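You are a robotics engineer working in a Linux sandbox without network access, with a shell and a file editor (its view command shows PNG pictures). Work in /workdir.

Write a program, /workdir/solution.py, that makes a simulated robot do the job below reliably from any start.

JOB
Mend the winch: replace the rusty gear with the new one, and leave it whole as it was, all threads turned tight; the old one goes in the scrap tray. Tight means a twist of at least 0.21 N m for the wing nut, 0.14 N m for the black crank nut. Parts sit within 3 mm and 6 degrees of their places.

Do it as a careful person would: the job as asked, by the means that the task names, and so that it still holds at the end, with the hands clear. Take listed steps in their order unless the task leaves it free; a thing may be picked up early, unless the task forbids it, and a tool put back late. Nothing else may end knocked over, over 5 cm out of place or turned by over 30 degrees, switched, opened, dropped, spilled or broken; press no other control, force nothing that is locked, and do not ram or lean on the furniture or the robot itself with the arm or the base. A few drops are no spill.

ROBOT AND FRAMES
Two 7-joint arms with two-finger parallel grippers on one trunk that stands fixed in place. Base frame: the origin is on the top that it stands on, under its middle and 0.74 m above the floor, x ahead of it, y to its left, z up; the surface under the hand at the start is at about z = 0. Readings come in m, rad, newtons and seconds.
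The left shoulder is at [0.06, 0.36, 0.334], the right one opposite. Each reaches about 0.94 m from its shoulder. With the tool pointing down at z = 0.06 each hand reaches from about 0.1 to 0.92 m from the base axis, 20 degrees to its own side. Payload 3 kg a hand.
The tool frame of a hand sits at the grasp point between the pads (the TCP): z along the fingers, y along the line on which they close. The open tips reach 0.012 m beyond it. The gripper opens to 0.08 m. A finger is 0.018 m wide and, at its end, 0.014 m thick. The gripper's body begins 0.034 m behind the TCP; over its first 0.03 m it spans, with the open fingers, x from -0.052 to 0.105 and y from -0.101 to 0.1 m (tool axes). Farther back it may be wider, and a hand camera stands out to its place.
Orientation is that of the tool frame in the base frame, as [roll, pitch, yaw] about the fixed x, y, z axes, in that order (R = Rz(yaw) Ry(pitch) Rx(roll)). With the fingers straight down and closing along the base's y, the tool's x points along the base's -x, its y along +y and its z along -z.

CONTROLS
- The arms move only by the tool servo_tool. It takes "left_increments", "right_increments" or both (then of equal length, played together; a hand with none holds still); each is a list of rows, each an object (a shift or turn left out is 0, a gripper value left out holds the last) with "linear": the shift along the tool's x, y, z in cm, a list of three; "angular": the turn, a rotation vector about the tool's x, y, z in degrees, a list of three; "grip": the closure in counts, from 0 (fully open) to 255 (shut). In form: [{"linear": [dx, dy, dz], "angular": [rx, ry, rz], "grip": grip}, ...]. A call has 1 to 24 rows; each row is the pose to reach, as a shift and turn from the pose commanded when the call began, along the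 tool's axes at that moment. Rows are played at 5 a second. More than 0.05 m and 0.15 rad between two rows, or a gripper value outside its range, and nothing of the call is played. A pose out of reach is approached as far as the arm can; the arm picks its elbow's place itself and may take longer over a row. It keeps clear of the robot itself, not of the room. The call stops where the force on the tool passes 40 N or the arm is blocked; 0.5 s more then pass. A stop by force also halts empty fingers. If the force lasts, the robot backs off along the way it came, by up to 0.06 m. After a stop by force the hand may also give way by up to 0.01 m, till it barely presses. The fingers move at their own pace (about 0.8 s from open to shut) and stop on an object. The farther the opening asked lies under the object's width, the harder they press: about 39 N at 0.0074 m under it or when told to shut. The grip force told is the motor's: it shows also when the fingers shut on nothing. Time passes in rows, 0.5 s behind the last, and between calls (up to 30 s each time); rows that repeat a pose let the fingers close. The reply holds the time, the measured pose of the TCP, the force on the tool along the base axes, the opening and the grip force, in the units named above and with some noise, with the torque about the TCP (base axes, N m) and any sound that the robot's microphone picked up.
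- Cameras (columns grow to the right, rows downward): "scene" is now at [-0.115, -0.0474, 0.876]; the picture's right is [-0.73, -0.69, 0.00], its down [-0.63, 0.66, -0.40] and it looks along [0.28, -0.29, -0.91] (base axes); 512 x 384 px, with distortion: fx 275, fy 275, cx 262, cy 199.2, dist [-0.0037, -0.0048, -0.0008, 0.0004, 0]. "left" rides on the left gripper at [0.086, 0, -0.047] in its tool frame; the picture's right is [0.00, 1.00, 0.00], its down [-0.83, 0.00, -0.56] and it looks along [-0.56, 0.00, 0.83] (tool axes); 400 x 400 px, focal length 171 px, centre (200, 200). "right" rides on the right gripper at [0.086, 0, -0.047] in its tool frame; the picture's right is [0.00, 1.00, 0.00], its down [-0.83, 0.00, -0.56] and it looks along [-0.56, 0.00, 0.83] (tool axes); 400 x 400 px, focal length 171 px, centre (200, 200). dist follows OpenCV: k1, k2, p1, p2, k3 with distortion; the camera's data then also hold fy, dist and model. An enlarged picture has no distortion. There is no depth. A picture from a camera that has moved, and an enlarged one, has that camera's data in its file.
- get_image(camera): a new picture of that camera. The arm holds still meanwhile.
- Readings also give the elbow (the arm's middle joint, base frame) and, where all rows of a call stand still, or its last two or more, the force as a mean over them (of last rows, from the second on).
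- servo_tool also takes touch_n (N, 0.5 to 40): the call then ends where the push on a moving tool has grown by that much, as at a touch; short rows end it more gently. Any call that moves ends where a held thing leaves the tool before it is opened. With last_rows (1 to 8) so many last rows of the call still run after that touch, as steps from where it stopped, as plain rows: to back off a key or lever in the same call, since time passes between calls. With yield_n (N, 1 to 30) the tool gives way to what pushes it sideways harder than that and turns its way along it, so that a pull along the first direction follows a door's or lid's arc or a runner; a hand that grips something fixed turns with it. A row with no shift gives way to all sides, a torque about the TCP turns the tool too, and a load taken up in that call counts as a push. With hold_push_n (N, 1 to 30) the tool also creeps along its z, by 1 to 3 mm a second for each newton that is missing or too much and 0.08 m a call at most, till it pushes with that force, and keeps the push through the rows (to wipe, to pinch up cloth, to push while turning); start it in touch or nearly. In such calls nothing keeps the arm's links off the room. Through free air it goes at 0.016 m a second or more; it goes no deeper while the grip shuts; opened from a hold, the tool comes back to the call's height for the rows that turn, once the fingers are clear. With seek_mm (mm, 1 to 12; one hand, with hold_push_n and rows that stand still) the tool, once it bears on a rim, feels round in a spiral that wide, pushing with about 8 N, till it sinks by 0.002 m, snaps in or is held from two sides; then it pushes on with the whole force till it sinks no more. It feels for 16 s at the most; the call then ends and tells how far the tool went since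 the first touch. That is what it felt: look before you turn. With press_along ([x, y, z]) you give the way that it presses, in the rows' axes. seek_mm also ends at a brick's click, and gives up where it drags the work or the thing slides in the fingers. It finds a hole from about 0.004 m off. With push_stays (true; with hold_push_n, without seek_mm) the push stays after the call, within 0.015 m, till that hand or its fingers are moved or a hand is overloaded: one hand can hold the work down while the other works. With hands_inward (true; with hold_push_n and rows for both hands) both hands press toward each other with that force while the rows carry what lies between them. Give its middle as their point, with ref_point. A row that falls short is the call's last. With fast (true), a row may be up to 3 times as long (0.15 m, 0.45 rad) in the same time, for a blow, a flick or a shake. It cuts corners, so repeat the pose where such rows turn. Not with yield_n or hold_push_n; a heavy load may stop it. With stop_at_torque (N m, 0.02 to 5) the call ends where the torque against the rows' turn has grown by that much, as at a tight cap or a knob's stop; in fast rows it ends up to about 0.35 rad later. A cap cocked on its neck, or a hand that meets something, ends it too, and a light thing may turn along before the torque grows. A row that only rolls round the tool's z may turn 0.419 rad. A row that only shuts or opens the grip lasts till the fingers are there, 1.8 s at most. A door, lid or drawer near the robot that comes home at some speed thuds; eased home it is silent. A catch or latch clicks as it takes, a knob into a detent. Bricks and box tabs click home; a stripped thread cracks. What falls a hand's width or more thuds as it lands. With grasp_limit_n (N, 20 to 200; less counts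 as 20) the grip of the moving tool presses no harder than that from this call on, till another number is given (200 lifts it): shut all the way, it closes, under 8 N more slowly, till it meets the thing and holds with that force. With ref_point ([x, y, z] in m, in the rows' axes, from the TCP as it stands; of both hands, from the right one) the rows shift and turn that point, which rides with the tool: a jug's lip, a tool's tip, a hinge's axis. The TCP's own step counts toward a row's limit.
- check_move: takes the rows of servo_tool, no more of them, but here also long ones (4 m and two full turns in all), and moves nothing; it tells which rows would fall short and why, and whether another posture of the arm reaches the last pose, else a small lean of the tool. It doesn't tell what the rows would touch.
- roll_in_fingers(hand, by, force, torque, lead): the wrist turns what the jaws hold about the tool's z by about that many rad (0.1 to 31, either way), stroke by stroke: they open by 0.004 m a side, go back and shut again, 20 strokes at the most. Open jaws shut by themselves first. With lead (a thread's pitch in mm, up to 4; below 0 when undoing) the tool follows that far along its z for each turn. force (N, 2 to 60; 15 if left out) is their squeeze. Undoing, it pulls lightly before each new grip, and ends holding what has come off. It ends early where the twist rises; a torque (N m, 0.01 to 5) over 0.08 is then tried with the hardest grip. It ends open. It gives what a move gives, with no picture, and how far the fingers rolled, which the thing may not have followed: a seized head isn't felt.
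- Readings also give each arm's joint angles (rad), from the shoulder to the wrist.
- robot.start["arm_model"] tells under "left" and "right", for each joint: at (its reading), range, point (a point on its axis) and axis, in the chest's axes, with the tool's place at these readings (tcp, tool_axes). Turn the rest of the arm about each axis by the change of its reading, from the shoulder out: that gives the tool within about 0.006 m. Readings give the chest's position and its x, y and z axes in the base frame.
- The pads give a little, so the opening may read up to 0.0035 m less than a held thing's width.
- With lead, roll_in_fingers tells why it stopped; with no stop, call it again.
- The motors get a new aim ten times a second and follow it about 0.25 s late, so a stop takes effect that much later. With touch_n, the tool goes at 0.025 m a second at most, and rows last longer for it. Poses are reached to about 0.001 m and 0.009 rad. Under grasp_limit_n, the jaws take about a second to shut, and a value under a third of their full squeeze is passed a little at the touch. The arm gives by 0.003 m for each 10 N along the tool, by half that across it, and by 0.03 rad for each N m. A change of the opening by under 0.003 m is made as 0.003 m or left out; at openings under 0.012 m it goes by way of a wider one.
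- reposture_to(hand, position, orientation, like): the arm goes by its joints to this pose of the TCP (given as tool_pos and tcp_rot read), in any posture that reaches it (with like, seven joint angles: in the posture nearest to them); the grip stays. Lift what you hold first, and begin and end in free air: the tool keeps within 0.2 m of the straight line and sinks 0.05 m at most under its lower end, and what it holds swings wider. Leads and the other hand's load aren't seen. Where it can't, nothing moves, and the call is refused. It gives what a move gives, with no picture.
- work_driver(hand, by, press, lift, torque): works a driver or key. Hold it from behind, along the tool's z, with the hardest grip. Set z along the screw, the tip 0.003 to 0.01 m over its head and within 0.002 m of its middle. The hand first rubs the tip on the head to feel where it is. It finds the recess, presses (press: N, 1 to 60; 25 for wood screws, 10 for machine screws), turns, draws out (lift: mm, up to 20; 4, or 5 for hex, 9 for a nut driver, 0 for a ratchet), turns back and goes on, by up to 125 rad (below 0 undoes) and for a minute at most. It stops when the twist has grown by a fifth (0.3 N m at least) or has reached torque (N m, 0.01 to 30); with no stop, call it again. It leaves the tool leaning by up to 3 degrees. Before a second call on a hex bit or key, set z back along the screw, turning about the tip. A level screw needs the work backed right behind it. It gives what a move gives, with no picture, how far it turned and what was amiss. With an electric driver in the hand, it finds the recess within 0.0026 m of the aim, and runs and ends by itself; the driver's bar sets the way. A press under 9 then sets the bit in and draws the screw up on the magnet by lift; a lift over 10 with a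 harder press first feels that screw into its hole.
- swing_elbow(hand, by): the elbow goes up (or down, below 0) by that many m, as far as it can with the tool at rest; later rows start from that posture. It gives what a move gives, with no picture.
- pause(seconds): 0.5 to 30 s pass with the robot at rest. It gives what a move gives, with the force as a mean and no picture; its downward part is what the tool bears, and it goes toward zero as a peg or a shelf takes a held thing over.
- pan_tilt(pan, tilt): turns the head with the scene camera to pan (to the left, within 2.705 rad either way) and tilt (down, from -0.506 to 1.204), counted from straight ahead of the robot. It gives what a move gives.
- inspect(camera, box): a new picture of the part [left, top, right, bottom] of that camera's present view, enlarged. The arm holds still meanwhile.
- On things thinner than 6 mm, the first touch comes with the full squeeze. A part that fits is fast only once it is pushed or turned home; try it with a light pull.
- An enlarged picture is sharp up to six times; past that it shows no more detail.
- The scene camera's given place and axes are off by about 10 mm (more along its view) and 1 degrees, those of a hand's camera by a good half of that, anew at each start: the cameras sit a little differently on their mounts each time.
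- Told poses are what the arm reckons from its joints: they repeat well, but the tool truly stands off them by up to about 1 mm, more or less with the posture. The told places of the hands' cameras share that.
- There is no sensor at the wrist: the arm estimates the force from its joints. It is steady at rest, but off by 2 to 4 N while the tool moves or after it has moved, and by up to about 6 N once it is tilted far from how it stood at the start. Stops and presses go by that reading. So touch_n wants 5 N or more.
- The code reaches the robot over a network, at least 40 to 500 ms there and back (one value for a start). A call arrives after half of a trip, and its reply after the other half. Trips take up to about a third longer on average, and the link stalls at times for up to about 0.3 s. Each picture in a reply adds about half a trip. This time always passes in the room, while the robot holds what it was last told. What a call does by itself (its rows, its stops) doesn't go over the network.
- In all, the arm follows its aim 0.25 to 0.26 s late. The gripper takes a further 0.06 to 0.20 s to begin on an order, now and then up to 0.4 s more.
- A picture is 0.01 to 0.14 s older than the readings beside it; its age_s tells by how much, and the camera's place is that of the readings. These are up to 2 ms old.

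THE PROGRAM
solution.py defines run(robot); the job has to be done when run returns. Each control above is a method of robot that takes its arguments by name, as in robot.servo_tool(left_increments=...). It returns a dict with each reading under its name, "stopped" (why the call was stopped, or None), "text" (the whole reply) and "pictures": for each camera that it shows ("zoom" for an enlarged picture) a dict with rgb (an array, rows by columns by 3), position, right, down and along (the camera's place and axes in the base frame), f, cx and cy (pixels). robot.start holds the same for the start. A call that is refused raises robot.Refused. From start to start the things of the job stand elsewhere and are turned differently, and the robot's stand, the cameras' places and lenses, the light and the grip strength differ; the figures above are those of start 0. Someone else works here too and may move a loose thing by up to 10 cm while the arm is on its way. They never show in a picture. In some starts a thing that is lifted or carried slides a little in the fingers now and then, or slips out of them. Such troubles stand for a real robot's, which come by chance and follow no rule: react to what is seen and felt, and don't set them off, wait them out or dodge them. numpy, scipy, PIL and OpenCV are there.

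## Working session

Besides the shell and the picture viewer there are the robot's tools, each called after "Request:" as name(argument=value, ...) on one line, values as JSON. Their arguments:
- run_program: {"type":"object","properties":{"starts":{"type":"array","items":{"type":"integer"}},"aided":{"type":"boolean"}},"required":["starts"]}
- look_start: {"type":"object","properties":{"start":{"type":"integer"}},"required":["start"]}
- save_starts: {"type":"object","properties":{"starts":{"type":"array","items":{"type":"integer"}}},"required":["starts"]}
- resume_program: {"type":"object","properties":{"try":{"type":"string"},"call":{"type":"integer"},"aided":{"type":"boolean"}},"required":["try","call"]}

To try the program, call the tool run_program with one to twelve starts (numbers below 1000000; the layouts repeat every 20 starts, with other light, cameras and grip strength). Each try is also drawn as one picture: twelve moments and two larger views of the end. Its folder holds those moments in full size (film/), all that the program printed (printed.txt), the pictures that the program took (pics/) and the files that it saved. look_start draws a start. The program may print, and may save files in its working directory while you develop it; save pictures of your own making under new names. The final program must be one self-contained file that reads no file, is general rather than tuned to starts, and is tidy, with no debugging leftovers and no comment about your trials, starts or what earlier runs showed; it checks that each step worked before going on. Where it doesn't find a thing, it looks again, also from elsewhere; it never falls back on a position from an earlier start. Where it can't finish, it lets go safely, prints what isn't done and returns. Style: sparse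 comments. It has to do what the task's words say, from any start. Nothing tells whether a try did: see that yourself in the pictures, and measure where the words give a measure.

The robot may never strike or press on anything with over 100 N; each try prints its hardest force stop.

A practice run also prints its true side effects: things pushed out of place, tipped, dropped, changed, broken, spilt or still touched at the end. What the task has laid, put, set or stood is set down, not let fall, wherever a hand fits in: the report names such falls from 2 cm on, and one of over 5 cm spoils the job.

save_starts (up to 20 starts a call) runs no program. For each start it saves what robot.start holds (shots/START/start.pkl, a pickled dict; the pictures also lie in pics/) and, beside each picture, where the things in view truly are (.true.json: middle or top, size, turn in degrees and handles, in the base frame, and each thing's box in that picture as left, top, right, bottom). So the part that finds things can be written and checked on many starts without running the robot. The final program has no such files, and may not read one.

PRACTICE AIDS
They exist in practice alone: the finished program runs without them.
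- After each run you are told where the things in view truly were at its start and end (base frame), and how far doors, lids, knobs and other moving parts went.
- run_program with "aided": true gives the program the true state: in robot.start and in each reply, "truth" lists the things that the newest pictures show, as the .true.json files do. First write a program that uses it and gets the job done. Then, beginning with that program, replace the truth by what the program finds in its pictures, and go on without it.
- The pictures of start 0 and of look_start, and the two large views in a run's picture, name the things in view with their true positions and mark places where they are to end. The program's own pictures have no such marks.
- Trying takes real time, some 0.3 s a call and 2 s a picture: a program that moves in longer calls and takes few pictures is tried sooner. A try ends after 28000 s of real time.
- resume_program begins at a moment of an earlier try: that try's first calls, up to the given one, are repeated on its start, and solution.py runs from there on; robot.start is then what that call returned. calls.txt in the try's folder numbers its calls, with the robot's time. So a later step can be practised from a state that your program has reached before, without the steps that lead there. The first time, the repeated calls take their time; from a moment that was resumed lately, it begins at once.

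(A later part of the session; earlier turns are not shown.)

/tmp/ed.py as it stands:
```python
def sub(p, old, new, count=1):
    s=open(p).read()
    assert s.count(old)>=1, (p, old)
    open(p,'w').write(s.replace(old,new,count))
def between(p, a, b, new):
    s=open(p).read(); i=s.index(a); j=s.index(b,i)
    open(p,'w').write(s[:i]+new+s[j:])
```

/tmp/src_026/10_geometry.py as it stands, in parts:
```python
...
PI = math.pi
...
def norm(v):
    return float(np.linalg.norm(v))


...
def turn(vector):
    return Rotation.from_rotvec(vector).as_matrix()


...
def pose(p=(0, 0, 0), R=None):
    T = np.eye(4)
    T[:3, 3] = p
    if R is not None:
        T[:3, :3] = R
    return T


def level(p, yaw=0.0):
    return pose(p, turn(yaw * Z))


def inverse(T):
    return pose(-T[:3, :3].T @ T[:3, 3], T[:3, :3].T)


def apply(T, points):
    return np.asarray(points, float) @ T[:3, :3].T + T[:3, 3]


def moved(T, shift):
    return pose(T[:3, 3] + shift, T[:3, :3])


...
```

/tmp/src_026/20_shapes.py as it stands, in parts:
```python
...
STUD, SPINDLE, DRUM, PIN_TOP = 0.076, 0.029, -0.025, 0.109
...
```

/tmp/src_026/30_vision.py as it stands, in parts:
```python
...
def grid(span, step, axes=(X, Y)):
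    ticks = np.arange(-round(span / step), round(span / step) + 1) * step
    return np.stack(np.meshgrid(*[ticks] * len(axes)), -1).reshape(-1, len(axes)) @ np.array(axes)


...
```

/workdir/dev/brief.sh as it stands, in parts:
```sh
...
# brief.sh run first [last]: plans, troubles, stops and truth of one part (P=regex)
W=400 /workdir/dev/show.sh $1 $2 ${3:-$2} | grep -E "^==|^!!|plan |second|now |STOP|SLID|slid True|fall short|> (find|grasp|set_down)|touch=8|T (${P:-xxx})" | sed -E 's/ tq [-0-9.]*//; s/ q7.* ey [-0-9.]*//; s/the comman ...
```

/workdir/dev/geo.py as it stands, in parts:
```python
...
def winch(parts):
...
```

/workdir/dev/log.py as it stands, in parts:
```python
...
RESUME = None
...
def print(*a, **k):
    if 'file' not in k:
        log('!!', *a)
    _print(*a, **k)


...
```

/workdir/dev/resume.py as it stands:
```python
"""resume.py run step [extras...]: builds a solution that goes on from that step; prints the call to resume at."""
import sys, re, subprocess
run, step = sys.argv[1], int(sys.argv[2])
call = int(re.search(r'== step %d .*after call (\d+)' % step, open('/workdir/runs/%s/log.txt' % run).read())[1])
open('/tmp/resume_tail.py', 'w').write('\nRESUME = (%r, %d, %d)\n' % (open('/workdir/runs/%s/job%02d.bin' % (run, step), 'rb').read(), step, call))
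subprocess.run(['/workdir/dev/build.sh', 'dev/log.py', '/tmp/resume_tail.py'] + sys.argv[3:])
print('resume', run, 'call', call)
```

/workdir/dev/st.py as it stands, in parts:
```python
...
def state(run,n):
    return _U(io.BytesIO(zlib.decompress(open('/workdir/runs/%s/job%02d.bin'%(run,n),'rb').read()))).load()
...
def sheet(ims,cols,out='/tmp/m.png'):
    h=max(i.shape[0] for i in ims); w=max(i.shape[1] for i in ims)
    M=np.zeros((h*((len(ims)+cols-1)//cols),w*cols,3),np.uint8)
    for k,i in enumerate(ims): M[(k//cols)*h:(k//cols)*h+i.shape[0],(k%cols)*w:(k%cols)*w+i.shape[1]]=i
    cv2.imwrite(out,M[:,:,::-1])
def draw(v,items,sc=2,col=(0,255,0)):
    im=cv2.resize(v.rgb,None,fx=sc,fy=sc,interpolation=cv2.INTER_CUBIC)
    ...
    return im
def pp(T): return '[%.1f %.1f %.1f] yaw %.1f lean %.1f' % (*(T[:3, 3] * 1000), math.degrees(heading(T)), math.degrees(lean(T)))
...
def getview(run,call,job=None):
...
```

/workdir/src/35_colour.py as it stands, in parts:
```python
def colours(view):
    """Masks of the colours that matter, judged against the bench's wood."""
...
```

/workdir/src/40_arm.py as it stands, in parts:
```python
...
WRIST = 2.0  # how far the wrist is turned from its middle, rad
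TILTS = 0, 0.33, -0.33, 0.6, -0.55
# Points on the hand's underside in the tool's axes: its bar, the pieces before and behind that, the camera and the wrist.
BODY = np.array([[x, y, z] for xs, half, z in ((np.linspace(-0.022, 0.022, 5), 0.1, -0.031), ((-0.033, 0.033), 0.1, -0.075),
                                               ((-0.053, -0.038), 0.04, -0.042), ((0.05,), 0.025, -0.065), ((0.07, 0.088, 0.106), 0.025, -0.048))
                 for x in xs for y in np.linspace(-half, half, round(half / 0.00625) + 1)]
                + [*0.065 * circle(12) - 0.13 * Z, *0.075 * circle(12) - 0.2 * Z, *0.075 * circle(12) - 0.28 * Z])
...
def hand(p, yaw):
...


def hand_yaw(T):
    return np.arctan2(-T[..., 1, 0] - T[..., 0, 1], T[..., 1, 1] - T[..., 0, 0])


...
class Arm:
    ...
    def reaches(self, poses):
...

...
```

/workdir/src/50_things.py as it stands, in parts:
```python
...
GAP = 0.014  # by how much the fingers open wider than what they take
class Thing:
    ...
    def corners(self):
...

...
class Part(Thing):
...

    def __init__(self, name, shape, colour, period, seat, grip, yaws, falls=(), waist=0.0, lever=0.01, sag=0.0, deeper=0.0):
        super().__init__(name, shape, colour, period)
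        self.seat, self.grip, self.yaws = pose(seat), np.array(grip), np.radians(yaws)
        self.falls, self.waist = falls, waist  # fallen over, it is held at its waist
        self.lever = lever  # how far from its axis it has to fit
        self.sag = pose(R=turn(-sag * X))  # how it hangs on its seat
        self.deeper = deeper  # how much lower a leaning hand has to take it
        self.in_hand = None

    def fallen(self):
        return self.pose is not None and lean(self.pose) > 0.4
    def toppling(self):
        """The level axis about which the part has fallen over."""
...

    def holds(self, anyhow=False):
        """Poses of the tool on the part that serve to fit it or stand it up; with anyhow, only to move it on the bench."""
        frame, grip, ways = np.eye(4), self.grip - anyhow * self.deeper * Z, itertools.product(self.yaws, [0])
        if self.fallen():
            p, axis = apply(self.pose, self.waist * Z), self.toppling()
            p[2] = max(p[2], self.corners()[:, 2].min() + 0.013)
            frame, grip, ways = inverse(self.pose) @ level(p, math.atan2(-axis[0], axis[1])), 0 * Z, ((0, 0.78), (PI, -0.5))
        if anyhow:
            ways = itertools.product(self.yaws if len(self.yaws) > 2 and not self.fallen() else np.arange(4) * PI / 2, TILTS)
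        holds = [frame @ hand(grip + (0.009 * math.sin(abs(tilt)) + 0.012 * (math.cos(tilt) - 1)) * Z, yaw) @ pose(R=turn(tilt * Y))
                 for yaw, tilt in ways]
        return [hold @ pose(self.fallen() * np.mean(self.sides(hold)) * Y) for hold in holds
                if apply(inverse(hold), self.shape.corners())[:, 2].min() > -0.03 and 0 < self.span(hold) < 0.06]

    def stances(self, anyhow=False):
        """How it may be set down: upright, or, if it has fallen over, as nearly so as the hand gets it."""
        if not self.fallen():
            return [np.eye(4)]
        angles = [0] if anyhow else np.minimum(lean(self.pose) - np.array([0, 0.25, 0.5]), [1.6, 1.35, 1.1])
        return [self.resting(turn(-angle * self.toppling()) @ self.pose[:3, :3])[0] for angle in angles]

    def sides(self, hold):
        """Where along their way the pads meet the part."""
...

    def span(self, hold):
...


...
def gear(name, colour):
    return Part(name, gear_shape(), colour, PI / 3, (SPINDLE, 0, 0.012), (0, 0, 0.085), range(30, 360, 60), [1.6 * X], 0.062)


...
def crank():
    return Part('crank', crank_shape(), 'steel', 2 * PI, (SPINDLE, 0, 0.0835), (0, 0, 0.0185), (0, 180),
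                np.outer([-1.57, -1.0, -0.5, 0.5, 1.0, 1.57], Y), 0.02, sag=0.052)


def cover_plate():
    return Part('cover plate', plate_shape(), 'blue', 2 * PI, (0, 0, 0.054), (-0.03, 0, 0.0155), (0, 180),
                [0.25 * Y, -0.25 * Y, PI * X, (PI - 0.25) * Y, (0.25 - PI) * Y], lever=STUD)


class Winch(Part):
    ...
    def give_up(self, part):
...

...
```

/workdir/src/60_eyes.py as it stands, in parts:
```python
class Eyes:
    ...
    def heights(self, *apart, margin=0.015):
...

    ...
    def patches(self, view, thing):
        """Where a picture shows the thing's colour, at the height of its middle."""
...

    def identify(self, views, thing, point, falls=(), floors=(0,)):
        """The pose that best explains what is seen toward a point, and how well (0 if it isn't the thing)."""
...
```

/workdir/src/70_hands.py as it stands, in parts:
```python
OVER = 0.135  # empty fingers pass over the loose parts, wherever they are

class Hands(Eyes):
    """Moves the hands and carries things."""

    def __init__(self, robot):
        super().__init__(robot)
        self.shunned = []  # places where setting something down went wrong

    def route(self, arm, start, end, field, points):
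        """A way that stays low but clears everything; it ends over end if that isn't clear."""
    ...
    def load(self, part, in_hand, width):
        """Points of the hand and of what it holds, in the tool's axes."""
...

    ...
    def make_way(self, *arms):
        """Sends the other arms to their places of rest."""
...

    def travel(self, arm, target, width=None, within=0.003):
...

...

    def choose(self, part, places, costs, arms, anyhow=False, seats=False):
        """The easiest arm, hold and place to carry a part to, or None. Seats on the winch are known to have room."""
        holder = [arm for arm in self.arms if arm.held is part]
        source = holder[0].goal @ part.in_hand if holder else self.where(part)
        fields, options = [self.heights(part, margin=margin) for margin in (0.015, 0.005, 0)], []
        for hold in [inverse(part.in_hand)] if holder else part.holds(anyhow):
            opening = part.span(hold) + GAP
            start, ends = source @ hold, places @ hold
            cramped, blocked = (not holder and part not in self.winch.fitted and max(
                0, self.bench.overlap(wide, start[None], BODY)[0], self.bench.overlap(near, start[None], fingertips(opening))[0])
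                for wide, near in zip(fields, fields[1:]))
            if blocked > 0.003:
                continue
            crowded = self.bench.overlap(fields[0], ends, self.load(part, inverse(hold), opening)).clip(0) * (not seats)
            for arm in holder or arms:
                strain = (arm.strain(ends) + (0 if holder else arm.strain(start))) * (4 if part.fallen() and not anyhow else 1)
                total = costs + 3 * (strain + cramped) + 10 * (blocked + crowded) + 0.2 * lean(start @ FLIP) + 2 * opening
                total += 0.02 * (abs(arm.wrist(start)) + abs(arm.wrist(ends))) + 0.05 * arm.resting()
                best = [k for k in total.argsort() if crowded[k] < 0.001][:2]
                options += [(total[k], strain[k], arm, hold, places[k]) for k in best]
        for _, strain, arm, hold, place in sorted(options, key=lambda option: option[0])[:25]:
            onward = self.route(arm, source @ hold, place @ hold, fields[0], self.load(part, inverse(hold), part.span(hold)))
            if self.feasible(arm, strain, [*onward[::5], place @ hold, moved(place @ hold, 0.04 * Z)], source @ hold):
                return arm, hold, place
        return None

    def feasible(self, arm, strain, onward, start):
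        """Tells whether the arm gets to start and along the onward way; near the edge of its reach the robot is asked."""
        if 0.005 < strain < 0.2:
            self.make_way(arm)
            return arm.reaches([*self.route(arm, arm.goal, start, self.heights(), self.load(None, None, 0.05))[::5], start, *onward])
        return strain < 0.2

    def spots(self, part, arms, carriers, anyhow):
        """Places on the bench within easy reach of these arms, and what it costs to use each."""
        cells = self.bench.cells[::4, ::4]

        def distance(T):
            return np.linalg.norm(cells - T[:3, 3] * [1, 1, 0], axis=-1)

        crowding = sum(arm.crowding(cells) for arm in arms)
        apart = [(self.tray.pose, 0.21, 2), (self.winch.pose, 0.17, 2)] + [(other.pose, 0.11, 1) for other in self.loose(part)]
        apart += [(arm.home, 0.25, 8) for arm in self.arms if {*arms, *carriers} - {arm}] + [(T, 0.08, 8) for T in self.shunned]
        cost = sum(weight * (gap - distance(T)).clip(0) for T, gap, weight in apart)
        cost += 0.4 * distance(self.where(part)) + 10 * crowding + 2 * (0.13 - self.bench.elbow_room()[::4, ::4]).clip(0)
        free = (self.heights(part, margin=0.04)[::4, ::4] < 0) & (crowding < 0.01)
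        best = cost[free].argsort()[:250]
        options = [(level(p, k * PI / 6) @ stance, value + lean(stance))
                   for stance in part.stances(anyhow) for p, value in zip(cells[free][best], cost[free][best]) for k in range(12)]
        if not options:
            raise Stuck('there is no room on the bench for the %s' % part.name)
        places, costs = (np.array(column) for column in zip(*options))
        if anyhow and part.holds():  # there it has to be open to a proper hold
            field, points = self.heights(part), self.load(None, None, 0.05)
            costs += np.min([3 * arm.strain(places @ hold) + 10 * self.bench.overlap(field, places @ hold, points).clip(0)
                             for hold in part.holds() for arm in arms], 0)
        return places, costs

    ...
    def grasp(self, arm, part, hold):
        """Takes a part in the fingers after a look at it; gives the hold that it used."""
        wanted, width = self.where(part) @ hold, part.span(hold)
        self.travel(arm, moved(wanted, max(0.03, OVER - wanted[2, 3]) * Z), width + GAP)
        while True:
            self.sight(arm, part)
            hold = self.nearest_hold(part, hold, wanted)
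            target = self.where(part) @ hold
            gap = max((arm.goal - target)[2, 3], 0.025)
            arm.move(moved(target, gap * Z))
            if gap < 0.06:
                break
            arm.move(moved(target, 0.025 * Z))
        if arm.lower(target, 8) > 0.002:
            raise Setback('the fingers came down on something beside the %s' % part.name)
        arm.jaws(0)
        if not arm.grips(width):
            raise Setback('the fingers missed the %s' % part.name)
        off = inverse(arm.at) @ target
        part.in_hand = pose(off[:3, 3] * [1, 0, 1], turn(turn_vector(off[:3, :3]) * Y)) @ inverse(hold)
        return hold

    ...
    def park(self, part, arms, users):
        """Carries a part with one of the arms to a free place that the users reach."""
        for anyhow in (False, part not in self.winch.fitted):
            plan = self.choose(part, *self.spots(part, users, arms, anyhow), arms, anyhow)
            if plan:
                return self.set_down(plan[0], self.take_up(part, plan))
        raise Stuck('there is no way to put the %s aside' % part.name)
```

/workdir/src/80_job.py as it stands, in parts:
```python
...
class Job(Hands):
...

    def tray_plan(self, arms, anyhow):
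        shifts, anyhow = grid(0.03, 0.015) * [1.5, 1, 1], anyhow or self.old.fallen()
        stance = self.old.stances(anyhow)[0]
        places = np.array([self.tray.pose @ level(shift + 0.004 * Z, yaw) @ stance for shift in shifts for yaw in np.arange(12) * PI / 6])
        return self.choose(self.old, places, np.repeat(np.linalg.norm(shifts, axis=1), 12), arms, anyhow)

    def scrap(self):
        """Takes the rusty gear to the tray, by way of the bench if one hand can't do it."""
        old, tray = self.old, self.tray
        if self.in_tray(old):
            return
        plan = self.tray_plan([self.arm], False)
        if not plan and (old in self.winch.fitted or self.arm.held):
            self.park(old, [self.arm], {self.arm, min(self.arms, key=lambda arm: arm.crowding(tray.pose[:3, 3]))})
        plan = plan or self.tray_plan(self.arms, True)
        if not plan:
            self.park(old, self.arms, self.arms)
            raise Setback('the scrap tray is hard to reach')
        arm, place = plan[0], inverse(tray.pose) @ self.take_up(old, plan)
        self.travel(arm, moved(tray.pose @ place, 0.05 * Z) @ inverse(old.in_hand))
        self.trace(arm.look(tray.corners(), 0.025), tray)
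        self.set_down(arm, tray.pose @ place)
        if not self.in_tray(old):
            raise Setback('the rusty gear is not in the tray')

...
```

View /tmp/m.png

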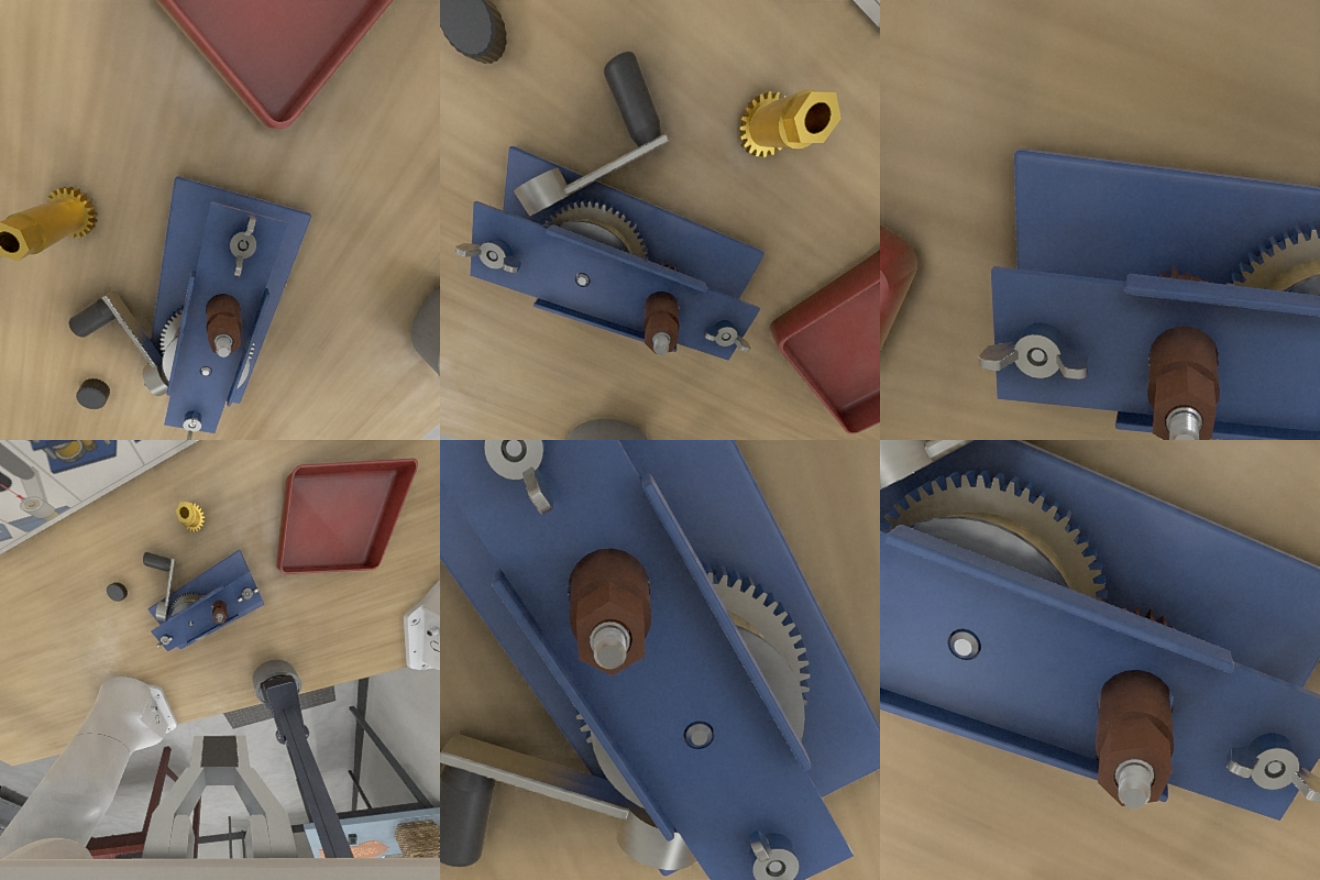

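```bash
cd /workdir; sed -n '1,/^class Bench/p' src/35_colour.py; sed -n '/^def crank_shape/,/^def /p' src/20_shapes.py; sed -n '/^def support/,$p' src/30_vision.py
```

```text
def colours(view):
    """Masks of the colours that matter, judged against the bench's wood."""
    logs = np.log(view.image + 8)
    red, blue, light = logs[..., 0] - logs[..., 1], logs[..., 2] - logs[..., 1], logs.mean(2)
    woody = (abs(red - 0.2) < 0.12) & (abs(blue + 0.37) < 0.16)
    usual = [np.median(c[woody]) for c in (red, blue, light)] if woody.mean() > 0.03 else (0.2, -0.37, 4.6)
    red, blue, light = red - usual[0], blue - usual[1], light - usual[2]
    pale = (abs(red + 0.17) < 0.12) & (blue > 0.17) & (blue < 0.56)
    return {'wood': (abs(red) < 0.08) & (abs(blue - 0.01) < 0.15),
            'blue': (red < -0.26) & (blue > 0.56),
            'gold': blue < -0.33,
            'red': (red > 0.38) & (blue > -0.15),
            'rust': (red > 0.12) & (blue > -0.05) & (light < -0.2),
            'black': (red < 0.05) & (blue > 0.1) & (blue < 0.6) & (light < -0.45),
            'steel': pale & (light > -0.45)}


def blobs(view, colour, z, least, most):
    """The pixels in the middle of the patches of a colour, largest first, whose area (m2) at height z is in that range."""
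    mask = cv2.morphologyEx(colours(view)[colour].astype(np.uint8), cv2.MORPH_CLOSE, np.ones((5, 5), np.uint8))
    _, _, stats, middles = cv2.connectedComponentsWithStats(mask)
    found = []
    for pixels, uv in sorted(zip(stats[1:, cv2.CC_STAT_AREA], middles[1:] + 0.5), key=lambda patch: -patch[0]):
        point = view.on_level(uv, z)
        if pixels > 5 and least < pixels / view.scale(point) ** 2 < most and -0.05 < point[0] < 0.7 and abs(point[1]) < 0.8:
            found.append(uv)
    return found


def colour_share(view, colour, shape, T):
    mask = view.cover(shape, T)
    return colours(view)[colour][mask].sum() / max(mask.sum(), 1)


class Bench:
def crank_shape():
    s = Shape(0.0015).box(-0.0089, 0.0089, 0.012, 0.085, 0.003, 0.004, 'top foot').rounded()
    s.cylinder(0, 0, 0.0155, 0, 0.016).outline(hexagon(0.0087), 0.016).outline(hexagon(0.0087), 0, -Z)
    return s.cylinder(0, 0.075, 0.0102, 0.01, 0.046, 'sides')


def wing_shape():
def support(views, shape, T, others=()):
    """The share of the shape's edges that the pictures show in place, each direction counting alike."""
    rows = [edge_rows(view, shape, T, 1.5, others) for view in views]
    miss, trust, slopes, _ = (np.concatenate(column) for column in zip(*rows))
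    ways = unit(slopes[:, :2])
    weights = 1 / (((ways @ ways.T) ** 8).sum(1) + 10)
    return weights @ (trust * np.exp(-(miss / 1.2) ** 2)) / max(weights.sum(), 1.5)


def fit(views, shape, T, spread, others=(), prior=None, axes=np.eye(3), mount=None, reaches=(5, 3, 2, 1.5, 1.5)):
    """Refines a pose on the edges; spread is its play about prior (shifts and turns along axes).
    With mount, that is corrected too, with the fingers as a second witness."""
    prior = T if prior is None else prior
    frame = np.kron(np.eye(2), axes)
    stiffness = np.zeros((12, 12))
    stiffness[:6, :6] = frame @ np.diag(np.array(spread, float) ** -2) @ frame.T
    stiffness[6:, 6:] = np.diag(np.repeat([0.01, 0.015], 3) ** -2 if mount else np.full(6, 1e18))
    for reach in reaches:
        rows = [edge_rows(view, shape, T, reach, others) for view in views] if shape else []
        for view in views if mount else ():
            miss, trust, by_pose, by_mount = edge_rows(view, view.fingers, view.tool, reach, ())
            rows.append((miss, trust, 0 * by_pose, by_mount))
        miss, trust, by_pose, by_mount = (np.concatenate(column) for column in zip(*rows))
        slopes = np.c_[by_pose, by_mount]
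        if not mount:
            trust = trust / math.sqrt(1 + trust.sum() / 4)  # neighbouring edges err alike
        off = np.r_[T[:3, 3] - prior[:3, 3], turn_vector(T[:3, :3] @ prior[:3, :3].T), mount.error if mount else np.zeros(6)]
        step = np.zeros(12)
        for _ in range(6):
            weighted = slopes.T * (trust / (1 + ((miss - slopes @ step) / (0.35 * reach)) ** 2) ** 2 / 2)
            step = np.linalg.solve(weighted @ slopes + stiffness, weighted @ miss - stiffness @ off)
        T = pose(T[:3, 3] + step[:3], turn(step[3:6]) @ T[:3, :3])
        if mount:
            mount.error = mount.error + step[6:]
    return T


def turned(T, angles, axis=Z):
    return [pose(T[:3, 3], turn(a * axis) @ T[:3, :3]) for a in angles]


def match(views, shape, poses, shifts, step, spread, others=(), axes=np.eye(3), tries=3):
    """The best supported pose near any of the poses, and its support."""
    fits = [fit(views, shape, T, spread, others, axes=axes) for _, T in search(views, shape, poses, shifts, step, others)[:tries]]
    return max(((T, support(views, shape, T, others)) for T in fits), key=lambda entry: entry[1])


def sight_fingers(views):
    """Corrects a mount by the fingers alone, starting from the picture that shows them best."""
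    mount, found = views[0].mount, []
    for view in views:
        mount.error = np.zeros(6)
        axes = view.camera()[:3, :3]
        for span, step in ((0.009, 0.0015), (0.002, 0.0005)):
            shifts = grid(span, step, axes.T * [[1.5], [1.5], [3]])
            T = search([view], view.fingers, [view.tool], shifts, 1.5 * step)[0][1]
            mount.error[:3] -= axes.T @ (T[:3, 3] - view.tool[:3, 3])
        fit([view], None, np.eye(4), np.ones(6), mount=mount)
        found.append((sum(support([each], each.fingers, each.tool) for each in views), mount.error))
    mount.error = max(found, key=lambda entry: entry[0])[1]
    fit(views, None, np.eye(4), np.ones(6), mount=mount, reaches=(2, 1.5))


def reconcile(views, shape, poses):
    """Corrects a mount until its pictures agree on one pose, given the pose that each shows."""
    mount, corners, T = views[0].mount, shape.corners()[::12], poses[0]
    tips = [apply(view.tool, fingertips(0.04)) for view in views]

    def pixels(poses):
        return np.concatenate([np.r_[view.project(apply(T, corners)), view.project(p) / 2] for view, T, p in zip(views, poses, tips)])

    def misfit(x):
        mount.error = x[:6]
        return (pixels([T @ pose(x[6:9], turn(x[9:]))] * len(views)) - seen).ravel()

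    seen = pixels(poses)
    x = least_squares(misfit, np.r_[mount.error, np.zeros(6)], x_scale=1e-3).x
    mount.error = x[:6]
    return fit(views, shape, T @ pose(x[6:9], turn(x[9:])), np.full(6, 0.01), mount=mount, reaches=(3, 2, 1.5, 1.5))
```

```bash
cd /workdir; sed -n '/^def search/,/^def /p' src/30_vision.py; sed -n '/    def cover/,/^def /p' src/30_vision.py | head -30; cat > /tmp/f.py <<'E'
import sys; sys.path.insert(0,'/workdir/dev')
from st import *
import time
run='049_start233'
job=state(run,5); c=job.crank; job.winch.give_up(c); c.lost=True
ims=[]
for k in (132,143):
    v=getview(run,k,job)
    print(k,[p.round(3) for p in job.patches(v,c)])
    m=colours(v); im=v.rgb.copy(); im[m['steel']]=(0,255,0); im[m['black']]=(255,0,255); ims.append(cv2.resize(im,(500,500)))
    t=time.time(); q,T=job.identify([v],c,np.array([.273,.148,.019]),c.falls,(0,0.009,0.058)); print(q,T is not None and pp(T),time.time()-t)
    if T is not None: ims.append(cv2.resize(draw(v,[(c.shape,T)]),(500,500)))
sheet(ims,len(ims))
E
python3 /tmp/f.py
```

```text
def search(views, shape, poses, shifts, step, others=()):
    """Each pose at its best shift, as (score, pose), the best first."""
    ranked = []
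    for T in poses:
        total, count = np.zeros(len(shifts)), 1e-9
        for view in views:
            points, _, normals = view.visible(shape, T, others)
            if len(points) < 10:
                continue
            few = np.linspace(0, len(points) - 1, min(len(points), 200)).astype(int)
            bins = np.round(np.arctan2(normals[few, 1], normals[few, 0]) * 8 / PI).astype(int) % 8
            back = inverse(view.camera())
            c = (apply(back @ T, points[few]) + (shifts @ back[:3, :3].T)[:, None]).astype(np.float32)
            u, v = ((view.f * c[..., k] / c[..., 2] + view.centre[k]).clip(0, view.size[k] - 1).astype(int) for k in (0, 1))
            total += view.ridges(0.7 * step * view.scale(T[:3, 3]))[bins, v, u].sum(1)
            count += len(few)
        best = total.argmax()
        ranked.append((total[best] / count, moved(T, shifts[best])))
    return sorted(ranked, key=lambda entry: -entry[0])


def edge_rows(view, shape, T, reach, others):
    def cover(self, shape, T):
        """Mask of the pixels that the shape fills."""
        mask = np.zeros(self.rgb.shape[:2], np.uint8)
        for _, hull in shape.solids:
            corners = self.project(apply(T, hull)).clip(-5000, 5000)
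            cv2.fillConvexPoly(mask, cv2.convexHull(corners.astype(np.int32)), 1)
        return mask > 0


def grid(span, step, axes=(X, Y)):
132 [array([0.214, 0.126, 0.023])]
0.537484629876883 [233.0 155.6 15.2] yaw -131.5 lean 91.2 3.857203722000122
143 [array([0.251, 0.142, 0.023]), array([0.178, 0.163, 0.023]), array([ 0.204, -0.017,  0.023])]
0.5136566878962919 [230.9 149.2 15.2] yaw -124.4 lean 90.5 3.943089485168457
```

View /tmp/m.png

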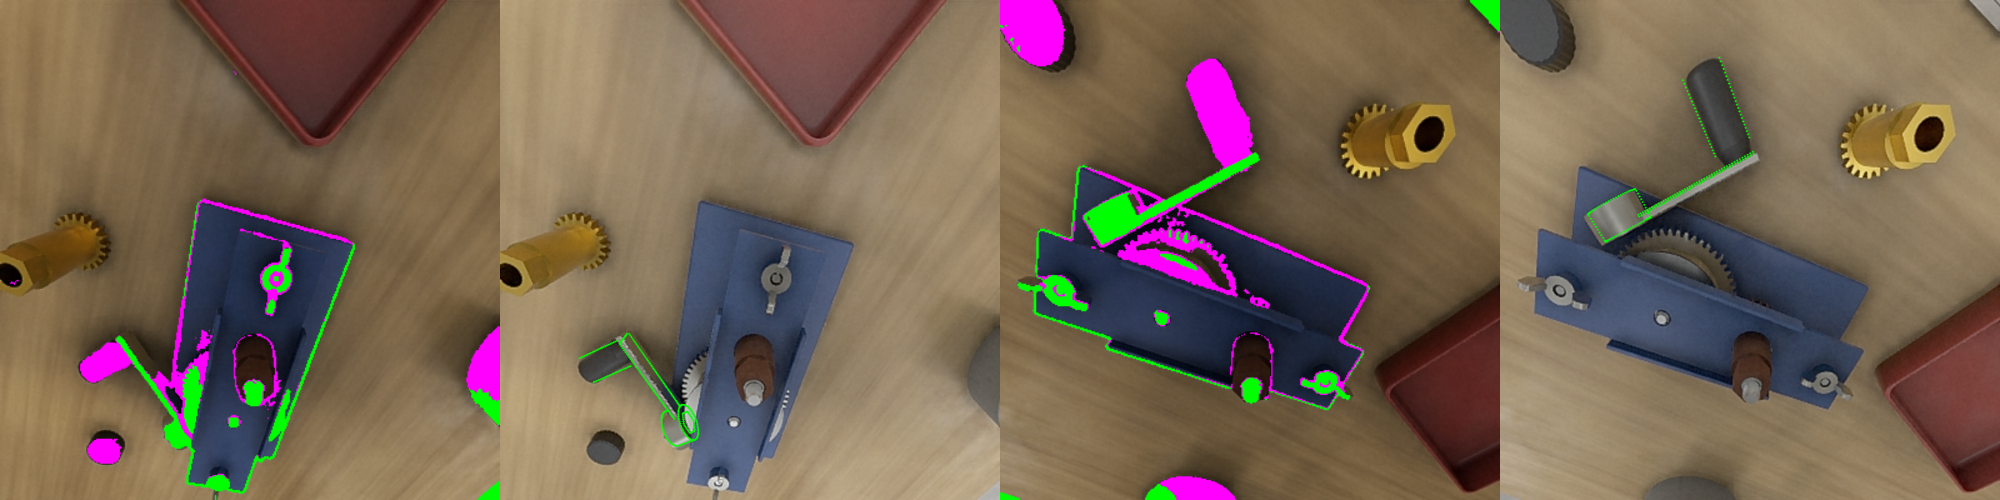

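```bash
cd /workdir; grep -n 'anyhow' src/*.py | cut -c1-60 | wc -l; python3 - <<'E'
import sys; sys.path.insert(0,'/tmp')
from ed import *
p='src/50_things.py'
sub(p,"lever=0.01, sag=0.0, deeper=0.0):","lever=0.01, sag=0.0, deeper=0.0, spares=()):")
sub(p,"""        self.in_hand = None

    def fallen""","""        self.spares = spares  # where else it may be taken, only to be moved
        self.in_hand = None

    def fallen""")
between(p,"    def holds(self, anyhow=False):\n        \"\"\"Poses of the tool","    def stances",'''    def level_at(self, point):
        """A level frame in which the fingers take a point of the part."""
        if not self.fallen():
            return pose(point)
        p, axis = apply(self.pose, point), self.toppling()
        p[2] = max(p[2], self.corners()[:, 2].min() + 0.013)
        return inverse(self.pose) @ level(p, math.atan2(-axis[0], axis[1]))

    def holds(self, freedom=0):
        """Poses of the tool on the part that serve to fit it or stand it up; with freedom 1 or 2, ever odder ones, only to move it."""
        points, ways = [self.grip - bool(freedom) * self.deeper * Z], [(yaw, 0) for yaw in self.yaws]
        if self.fallen():
            points, ways = [self.waist * Z], [(0, 0.78), (PI, -0.5)]
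        if freedom == 1:
            ways = itertools.product(self.yaws if len(self.yaws) > 2 and not self.fallen() else np.arange(4) * PI / 2, TILTS[:5])
        if freedom == 2:
            points, ways = points + list(np.array(self.spares)), itertools.product(np.arange(12) * PI / 6, TILTS)
        holds = [self.level_at(point) @ leaning(yaw, tilt, freedom > 0) for point, (yaw, tilt) in itertools.product(points, ways)]
        return [hold @ pose(self.fallen() * np.mean(self.sides(hold)) * Y) for hold in holds
                if apply(inverse(hold), self.shape.corners())[:, 2].min() > -0.03 and 0 < self.span(hold) < 0.06]

''')
sub(p,"def stances(self, anyhow=False):","def stances(self, freedom=0):")
sub(p,"[0] if anyhow else","[0] if freedom else")
sub(p,"    def holds(self, anyhow=False):\n        return [pose([x, 0, z]","    def holds(self, freedom=0):\n        return [pose([x, 0, z]")
sub(p,"[1.6 * X], 0.062)","[1.6 * X], 0.062,\n                spares=[(0, 0, 0.078)])")
sub(p,"0.02, sag=0.052)","0.02, sag=0.052, spares=[(0, 0.045, 0.008), (0, 0.075, 0.034)])")
sub(p,"(0.25 - PI) * Y], lever=STUD)","(0.25 - PI) * Y], lever=STUD, spares=[(0.03, 0, 0.0155)])")
p='src/40_arm.py'
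sub(p,"TILTS = 0, 0.33, -0.33, 0.6, -0.55","TILTS = 0, 0.33, -0.33, 0.6, -0.55, 0.85, -0.8, 1.05")
sub(p,"def hand_yaw(T):",'''def leaning(yaw, tilt, shallow):
    """The hand leaning on the origin, its tips as low as if it stood upright; if shallow, they don't reach past the origin as far."""
    sine = math.sin(tilt)
    return hand(0 * Z, yaw) @ pose([-0.012 * sine * abs(sine) * shallow, 0, 0.012 * (1 - math.cos(tilt)) - 0.009 * abs(sine)], turn(tilt * Y))


def hand_yaw(T):''')
p='src/70_hands.py'
sub(p,"def choose(self, part, places, costs, arms, anyhow=False, seats=False):","def choose(self, part, places, costs, arms, freedom=0, seats=False):")
sub(p,"part.holds(anyhow):","part.holds(freedom):")
sub(p,"            if blocked > 0.003:\n","            if blocked > 0.003 or apply(start, BODY)[:, 2].min() < 0.004:\n")
sub(p,"part.fallen() and not anyhow else","part.fallen() and not freedom else")
sub(p,"key=lambda option: option[0])[:25]:","key=lambda option: option[0])[:25 + 20 * freedom]:")
between(p,"    def feasible(","    def spots(",'''    def feasible(self, arm, strain, onward, start):
        """Tells whether the arm gets to start and along the onward way; the robot is asked where that is in doubt."""
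        apart = min(norm((T - other.home)[:2, 3]) for T in onward for other in self.arms if other is not arm)
        if strain < 0.2 and (strain > 0.005 or apart < 0.3):
            self.make_way(arm)
            way = self.route(arm, arm.goal, start if arm.held else hover(start), self.heights(), self.load(None, None, 0.05))
            return arm.reaches([*way[::5], start, *onward])
        return strain < 0.2

''')
sub(p,"def spots(self, part, arms, carriers, anyhow):","def spots(self, part, arms, carriers, freedom):")
sub(p,"part.stances(anyhow) for p","part.stances(freedom) for p")
sub(p,"if anyhow and part.holds():","if freedom and part.holds():")
sub(p,"self.travel(arm, moved(wanted, max(0.03, OVER - wanted[2, 3]) * Z), width + GAP)","self.travel(arm, hover(wanted), width + GAP)")
sub(p,"""        for anyhow in (False, part not in self.winch.fitted):
            plan = self.choose(part, *self.spots(part, users, arms, anyhow), arms, anyhow)
""","""        for freedom in range(1 if part in self.winch.fitted else 3):
            plan = self.choose(part, *self.spots(part, users, arms, freedom), arms, freedom)
""")
sub(p,"class Hands(Eyes):",'''def hover(T):
    return moved(T, max(0.03, OVER - T[2, 3]) * Z)


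class Hands(Eyes):''')
p='src/80_job.py'
sub(p,"""    def tray_plan(self, arms, anyhow):
        shifts, anyhow = grid(0.03, 0.015) * [1.5, 1, 1], anyhow or self.old.fallen()
        stance = self.old.stances(anyhow)[0]""","""    def tray_plan(self, arms, freedom):
        shifts, freedom = grid(0.03, 0.015) * [1.5, 1, 1], max(freedom, self.old.fallen())
        stance = self.old.stances(freedom)[0]""")
sub(p,"12), arms, anyhow)","12), arms, freedom)")
sub(p,"self.tray_plan([self.arm], False)","self.tray_plan([self.arm], 0)")
sub(p,"self.tray_plan(self.arms, True)","self.tray_plan(self.arms, 1)")
E
grep -n 'anyhow' src/*.py; sed -n '/^def gear_shape/,/^def /p;/^def plate_shape/,/^def /p' src/20_shapes.py; python3 dev/resume.py 049_start228 10; cat > /tmp/x_stop.py <<'E'

_steps = Job.steps
Job.steps = lambda self: _steps(self)[:RESUME[1]]
E
python3 dev/resume.py 049_start228 10 /tmp/x_stop.py
```

```text
19
def plate_shape():
    s = Shape().box(-0.092, 0.092, -0.023, 0.023, 0, 0.004)
    s.box(-0.0498, 0.0498, 0.0234, 0.0258, 0, 0.0116).box(-0.0498, 0.0498, -0.0258, -0.0234, 0, 0.0116)
    for x, radius in ((-STUD, 0.0033), (STUD, 0.0033), (DRUM, 0.0049), (SPINDLE, 0.0117)):
        s.ring(x, 0, radius, 0.004).ring(x, 0, radius, 0, -Z)
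    return s


def gear_shape():
def gear_shape():
    s = Shape(0.0015).cylinder(0, 0, 0.0135, 0, 0.012, '').cylinder(0, 0, 0.011, 0.012, 0.0715)
    s.prism(hexagon(0.0085), 0.0715, 0.087, 'top sides')
    return s.ring(0, 0, 0.005, 0.087).ring(0, 0, 0.005, 0, -Z)


def knob_shape():
2045 solution.py
resume 049_start228 call 309
2048 solution.py
resume 049_start228 call 309
```

Request:
resume_program(try="049_start228", call=309, aided=true)

```text
start 228: the program ran to its end; ended at 767 s after 109 calls; force stops 0; side effects: none; picture: runs/054_start228/film.png
truly, at the start (base frame, m): winch frame middle [0.316, -0.208, 0.055], turned -95.0 degrees; new gear middle [0.185, -0.333, 0.044], turned 71.0 degrees; winch cover plate middle [0.316, -0.207, 0.06], turned -95.0 degrees; winch crank middle [0.349, -0.239, 0.106], turned -95.0 degrees; wing nut middle [0.322, -0.132, 0.067], turned -95.0 degrees; wing nut middle [0.309, -0.283, 0.067], turned -95.0 degrees; black crank nut middle [0.313, -0.236, 0.108], turned -95.0 degrees; winch scrap top [0.367, -0.605, 0.004], turned -118.0 degrees; scrap tray middle [0.367, -0.605, 0.018], turned -118.0 degrees; leaflet middle [0.528, -0.206, 0.133], turned -90.0 degrees; oil can middle [0.58, 0.18, 0.093], turned -75.0 degrees; wire brush middle [0.57, -0.72, 0.02], turned -98.0 degrees
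truly, at the end (base frame, m): winch frame middle [0.315, -0.207, 0.055], turned -96.0 degrees; new gear middle [0.312, -0.236, 0.056], turned 25.0 degrees; winch cover plate middle [0.431, 0.14, 0.006], turned -60.0 degrees; winch crank middle [0.2, -0.137, 0.024], turned -121.0 degrees; wing nut middle [0.331, 0.08, 0.01], turned -90.0 degrees; wing nut middle [0.21, 0.041, 0.01], turned -120.0 degrees; black crank nut middle [0.29, -0.04, 0.008], turned -147.0 degrees; rusty gear middle [0.367, -0.605, 0.048], turned 151.0 degrees; winch scrap top [0.367, -0.605, 0.004], turned -118.0 degrees; leaflet middle [0.528, -0.206, 0.133], turned -90.0 degrees; scrap tray middle [0.367, -0.605, 0.018], turned -118.0 degrees; wire brush middle [0.57, -0.72, 0.02], turned -98.0 degrees
The winch is mended.
steps 10
```

```bash
cd /workdir && wc -l src/*.py && ls dev && ls | head -80 | tr '\n' ' '
```

```text
  170 src/10_geometry.py
   79 src/20_shapes.py
  231 src/30_vision.py
  100 src/35_colour.py
  259 src/40_arm.py
  190 src/50_things.py
  160 src/60_eyes.py
  267 src/70_hands.py
  377 src/80_job.py
 1833 total
base.py
brief.sh
build.sh
ctx.sh
geo.py
lay.py
lib.py
log.py
mont.py
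resume.py
shapes_param.py
show.sh
st.py
sum.sh
surv.py
x_cal.py
x_drop.py
x_esc.py
x_hull.py
x_reach.py
x_read.py
x_rep.py
x_survey.py
x_twist.py
__pycache__ dev pics runs shots solution.py src start0 
```

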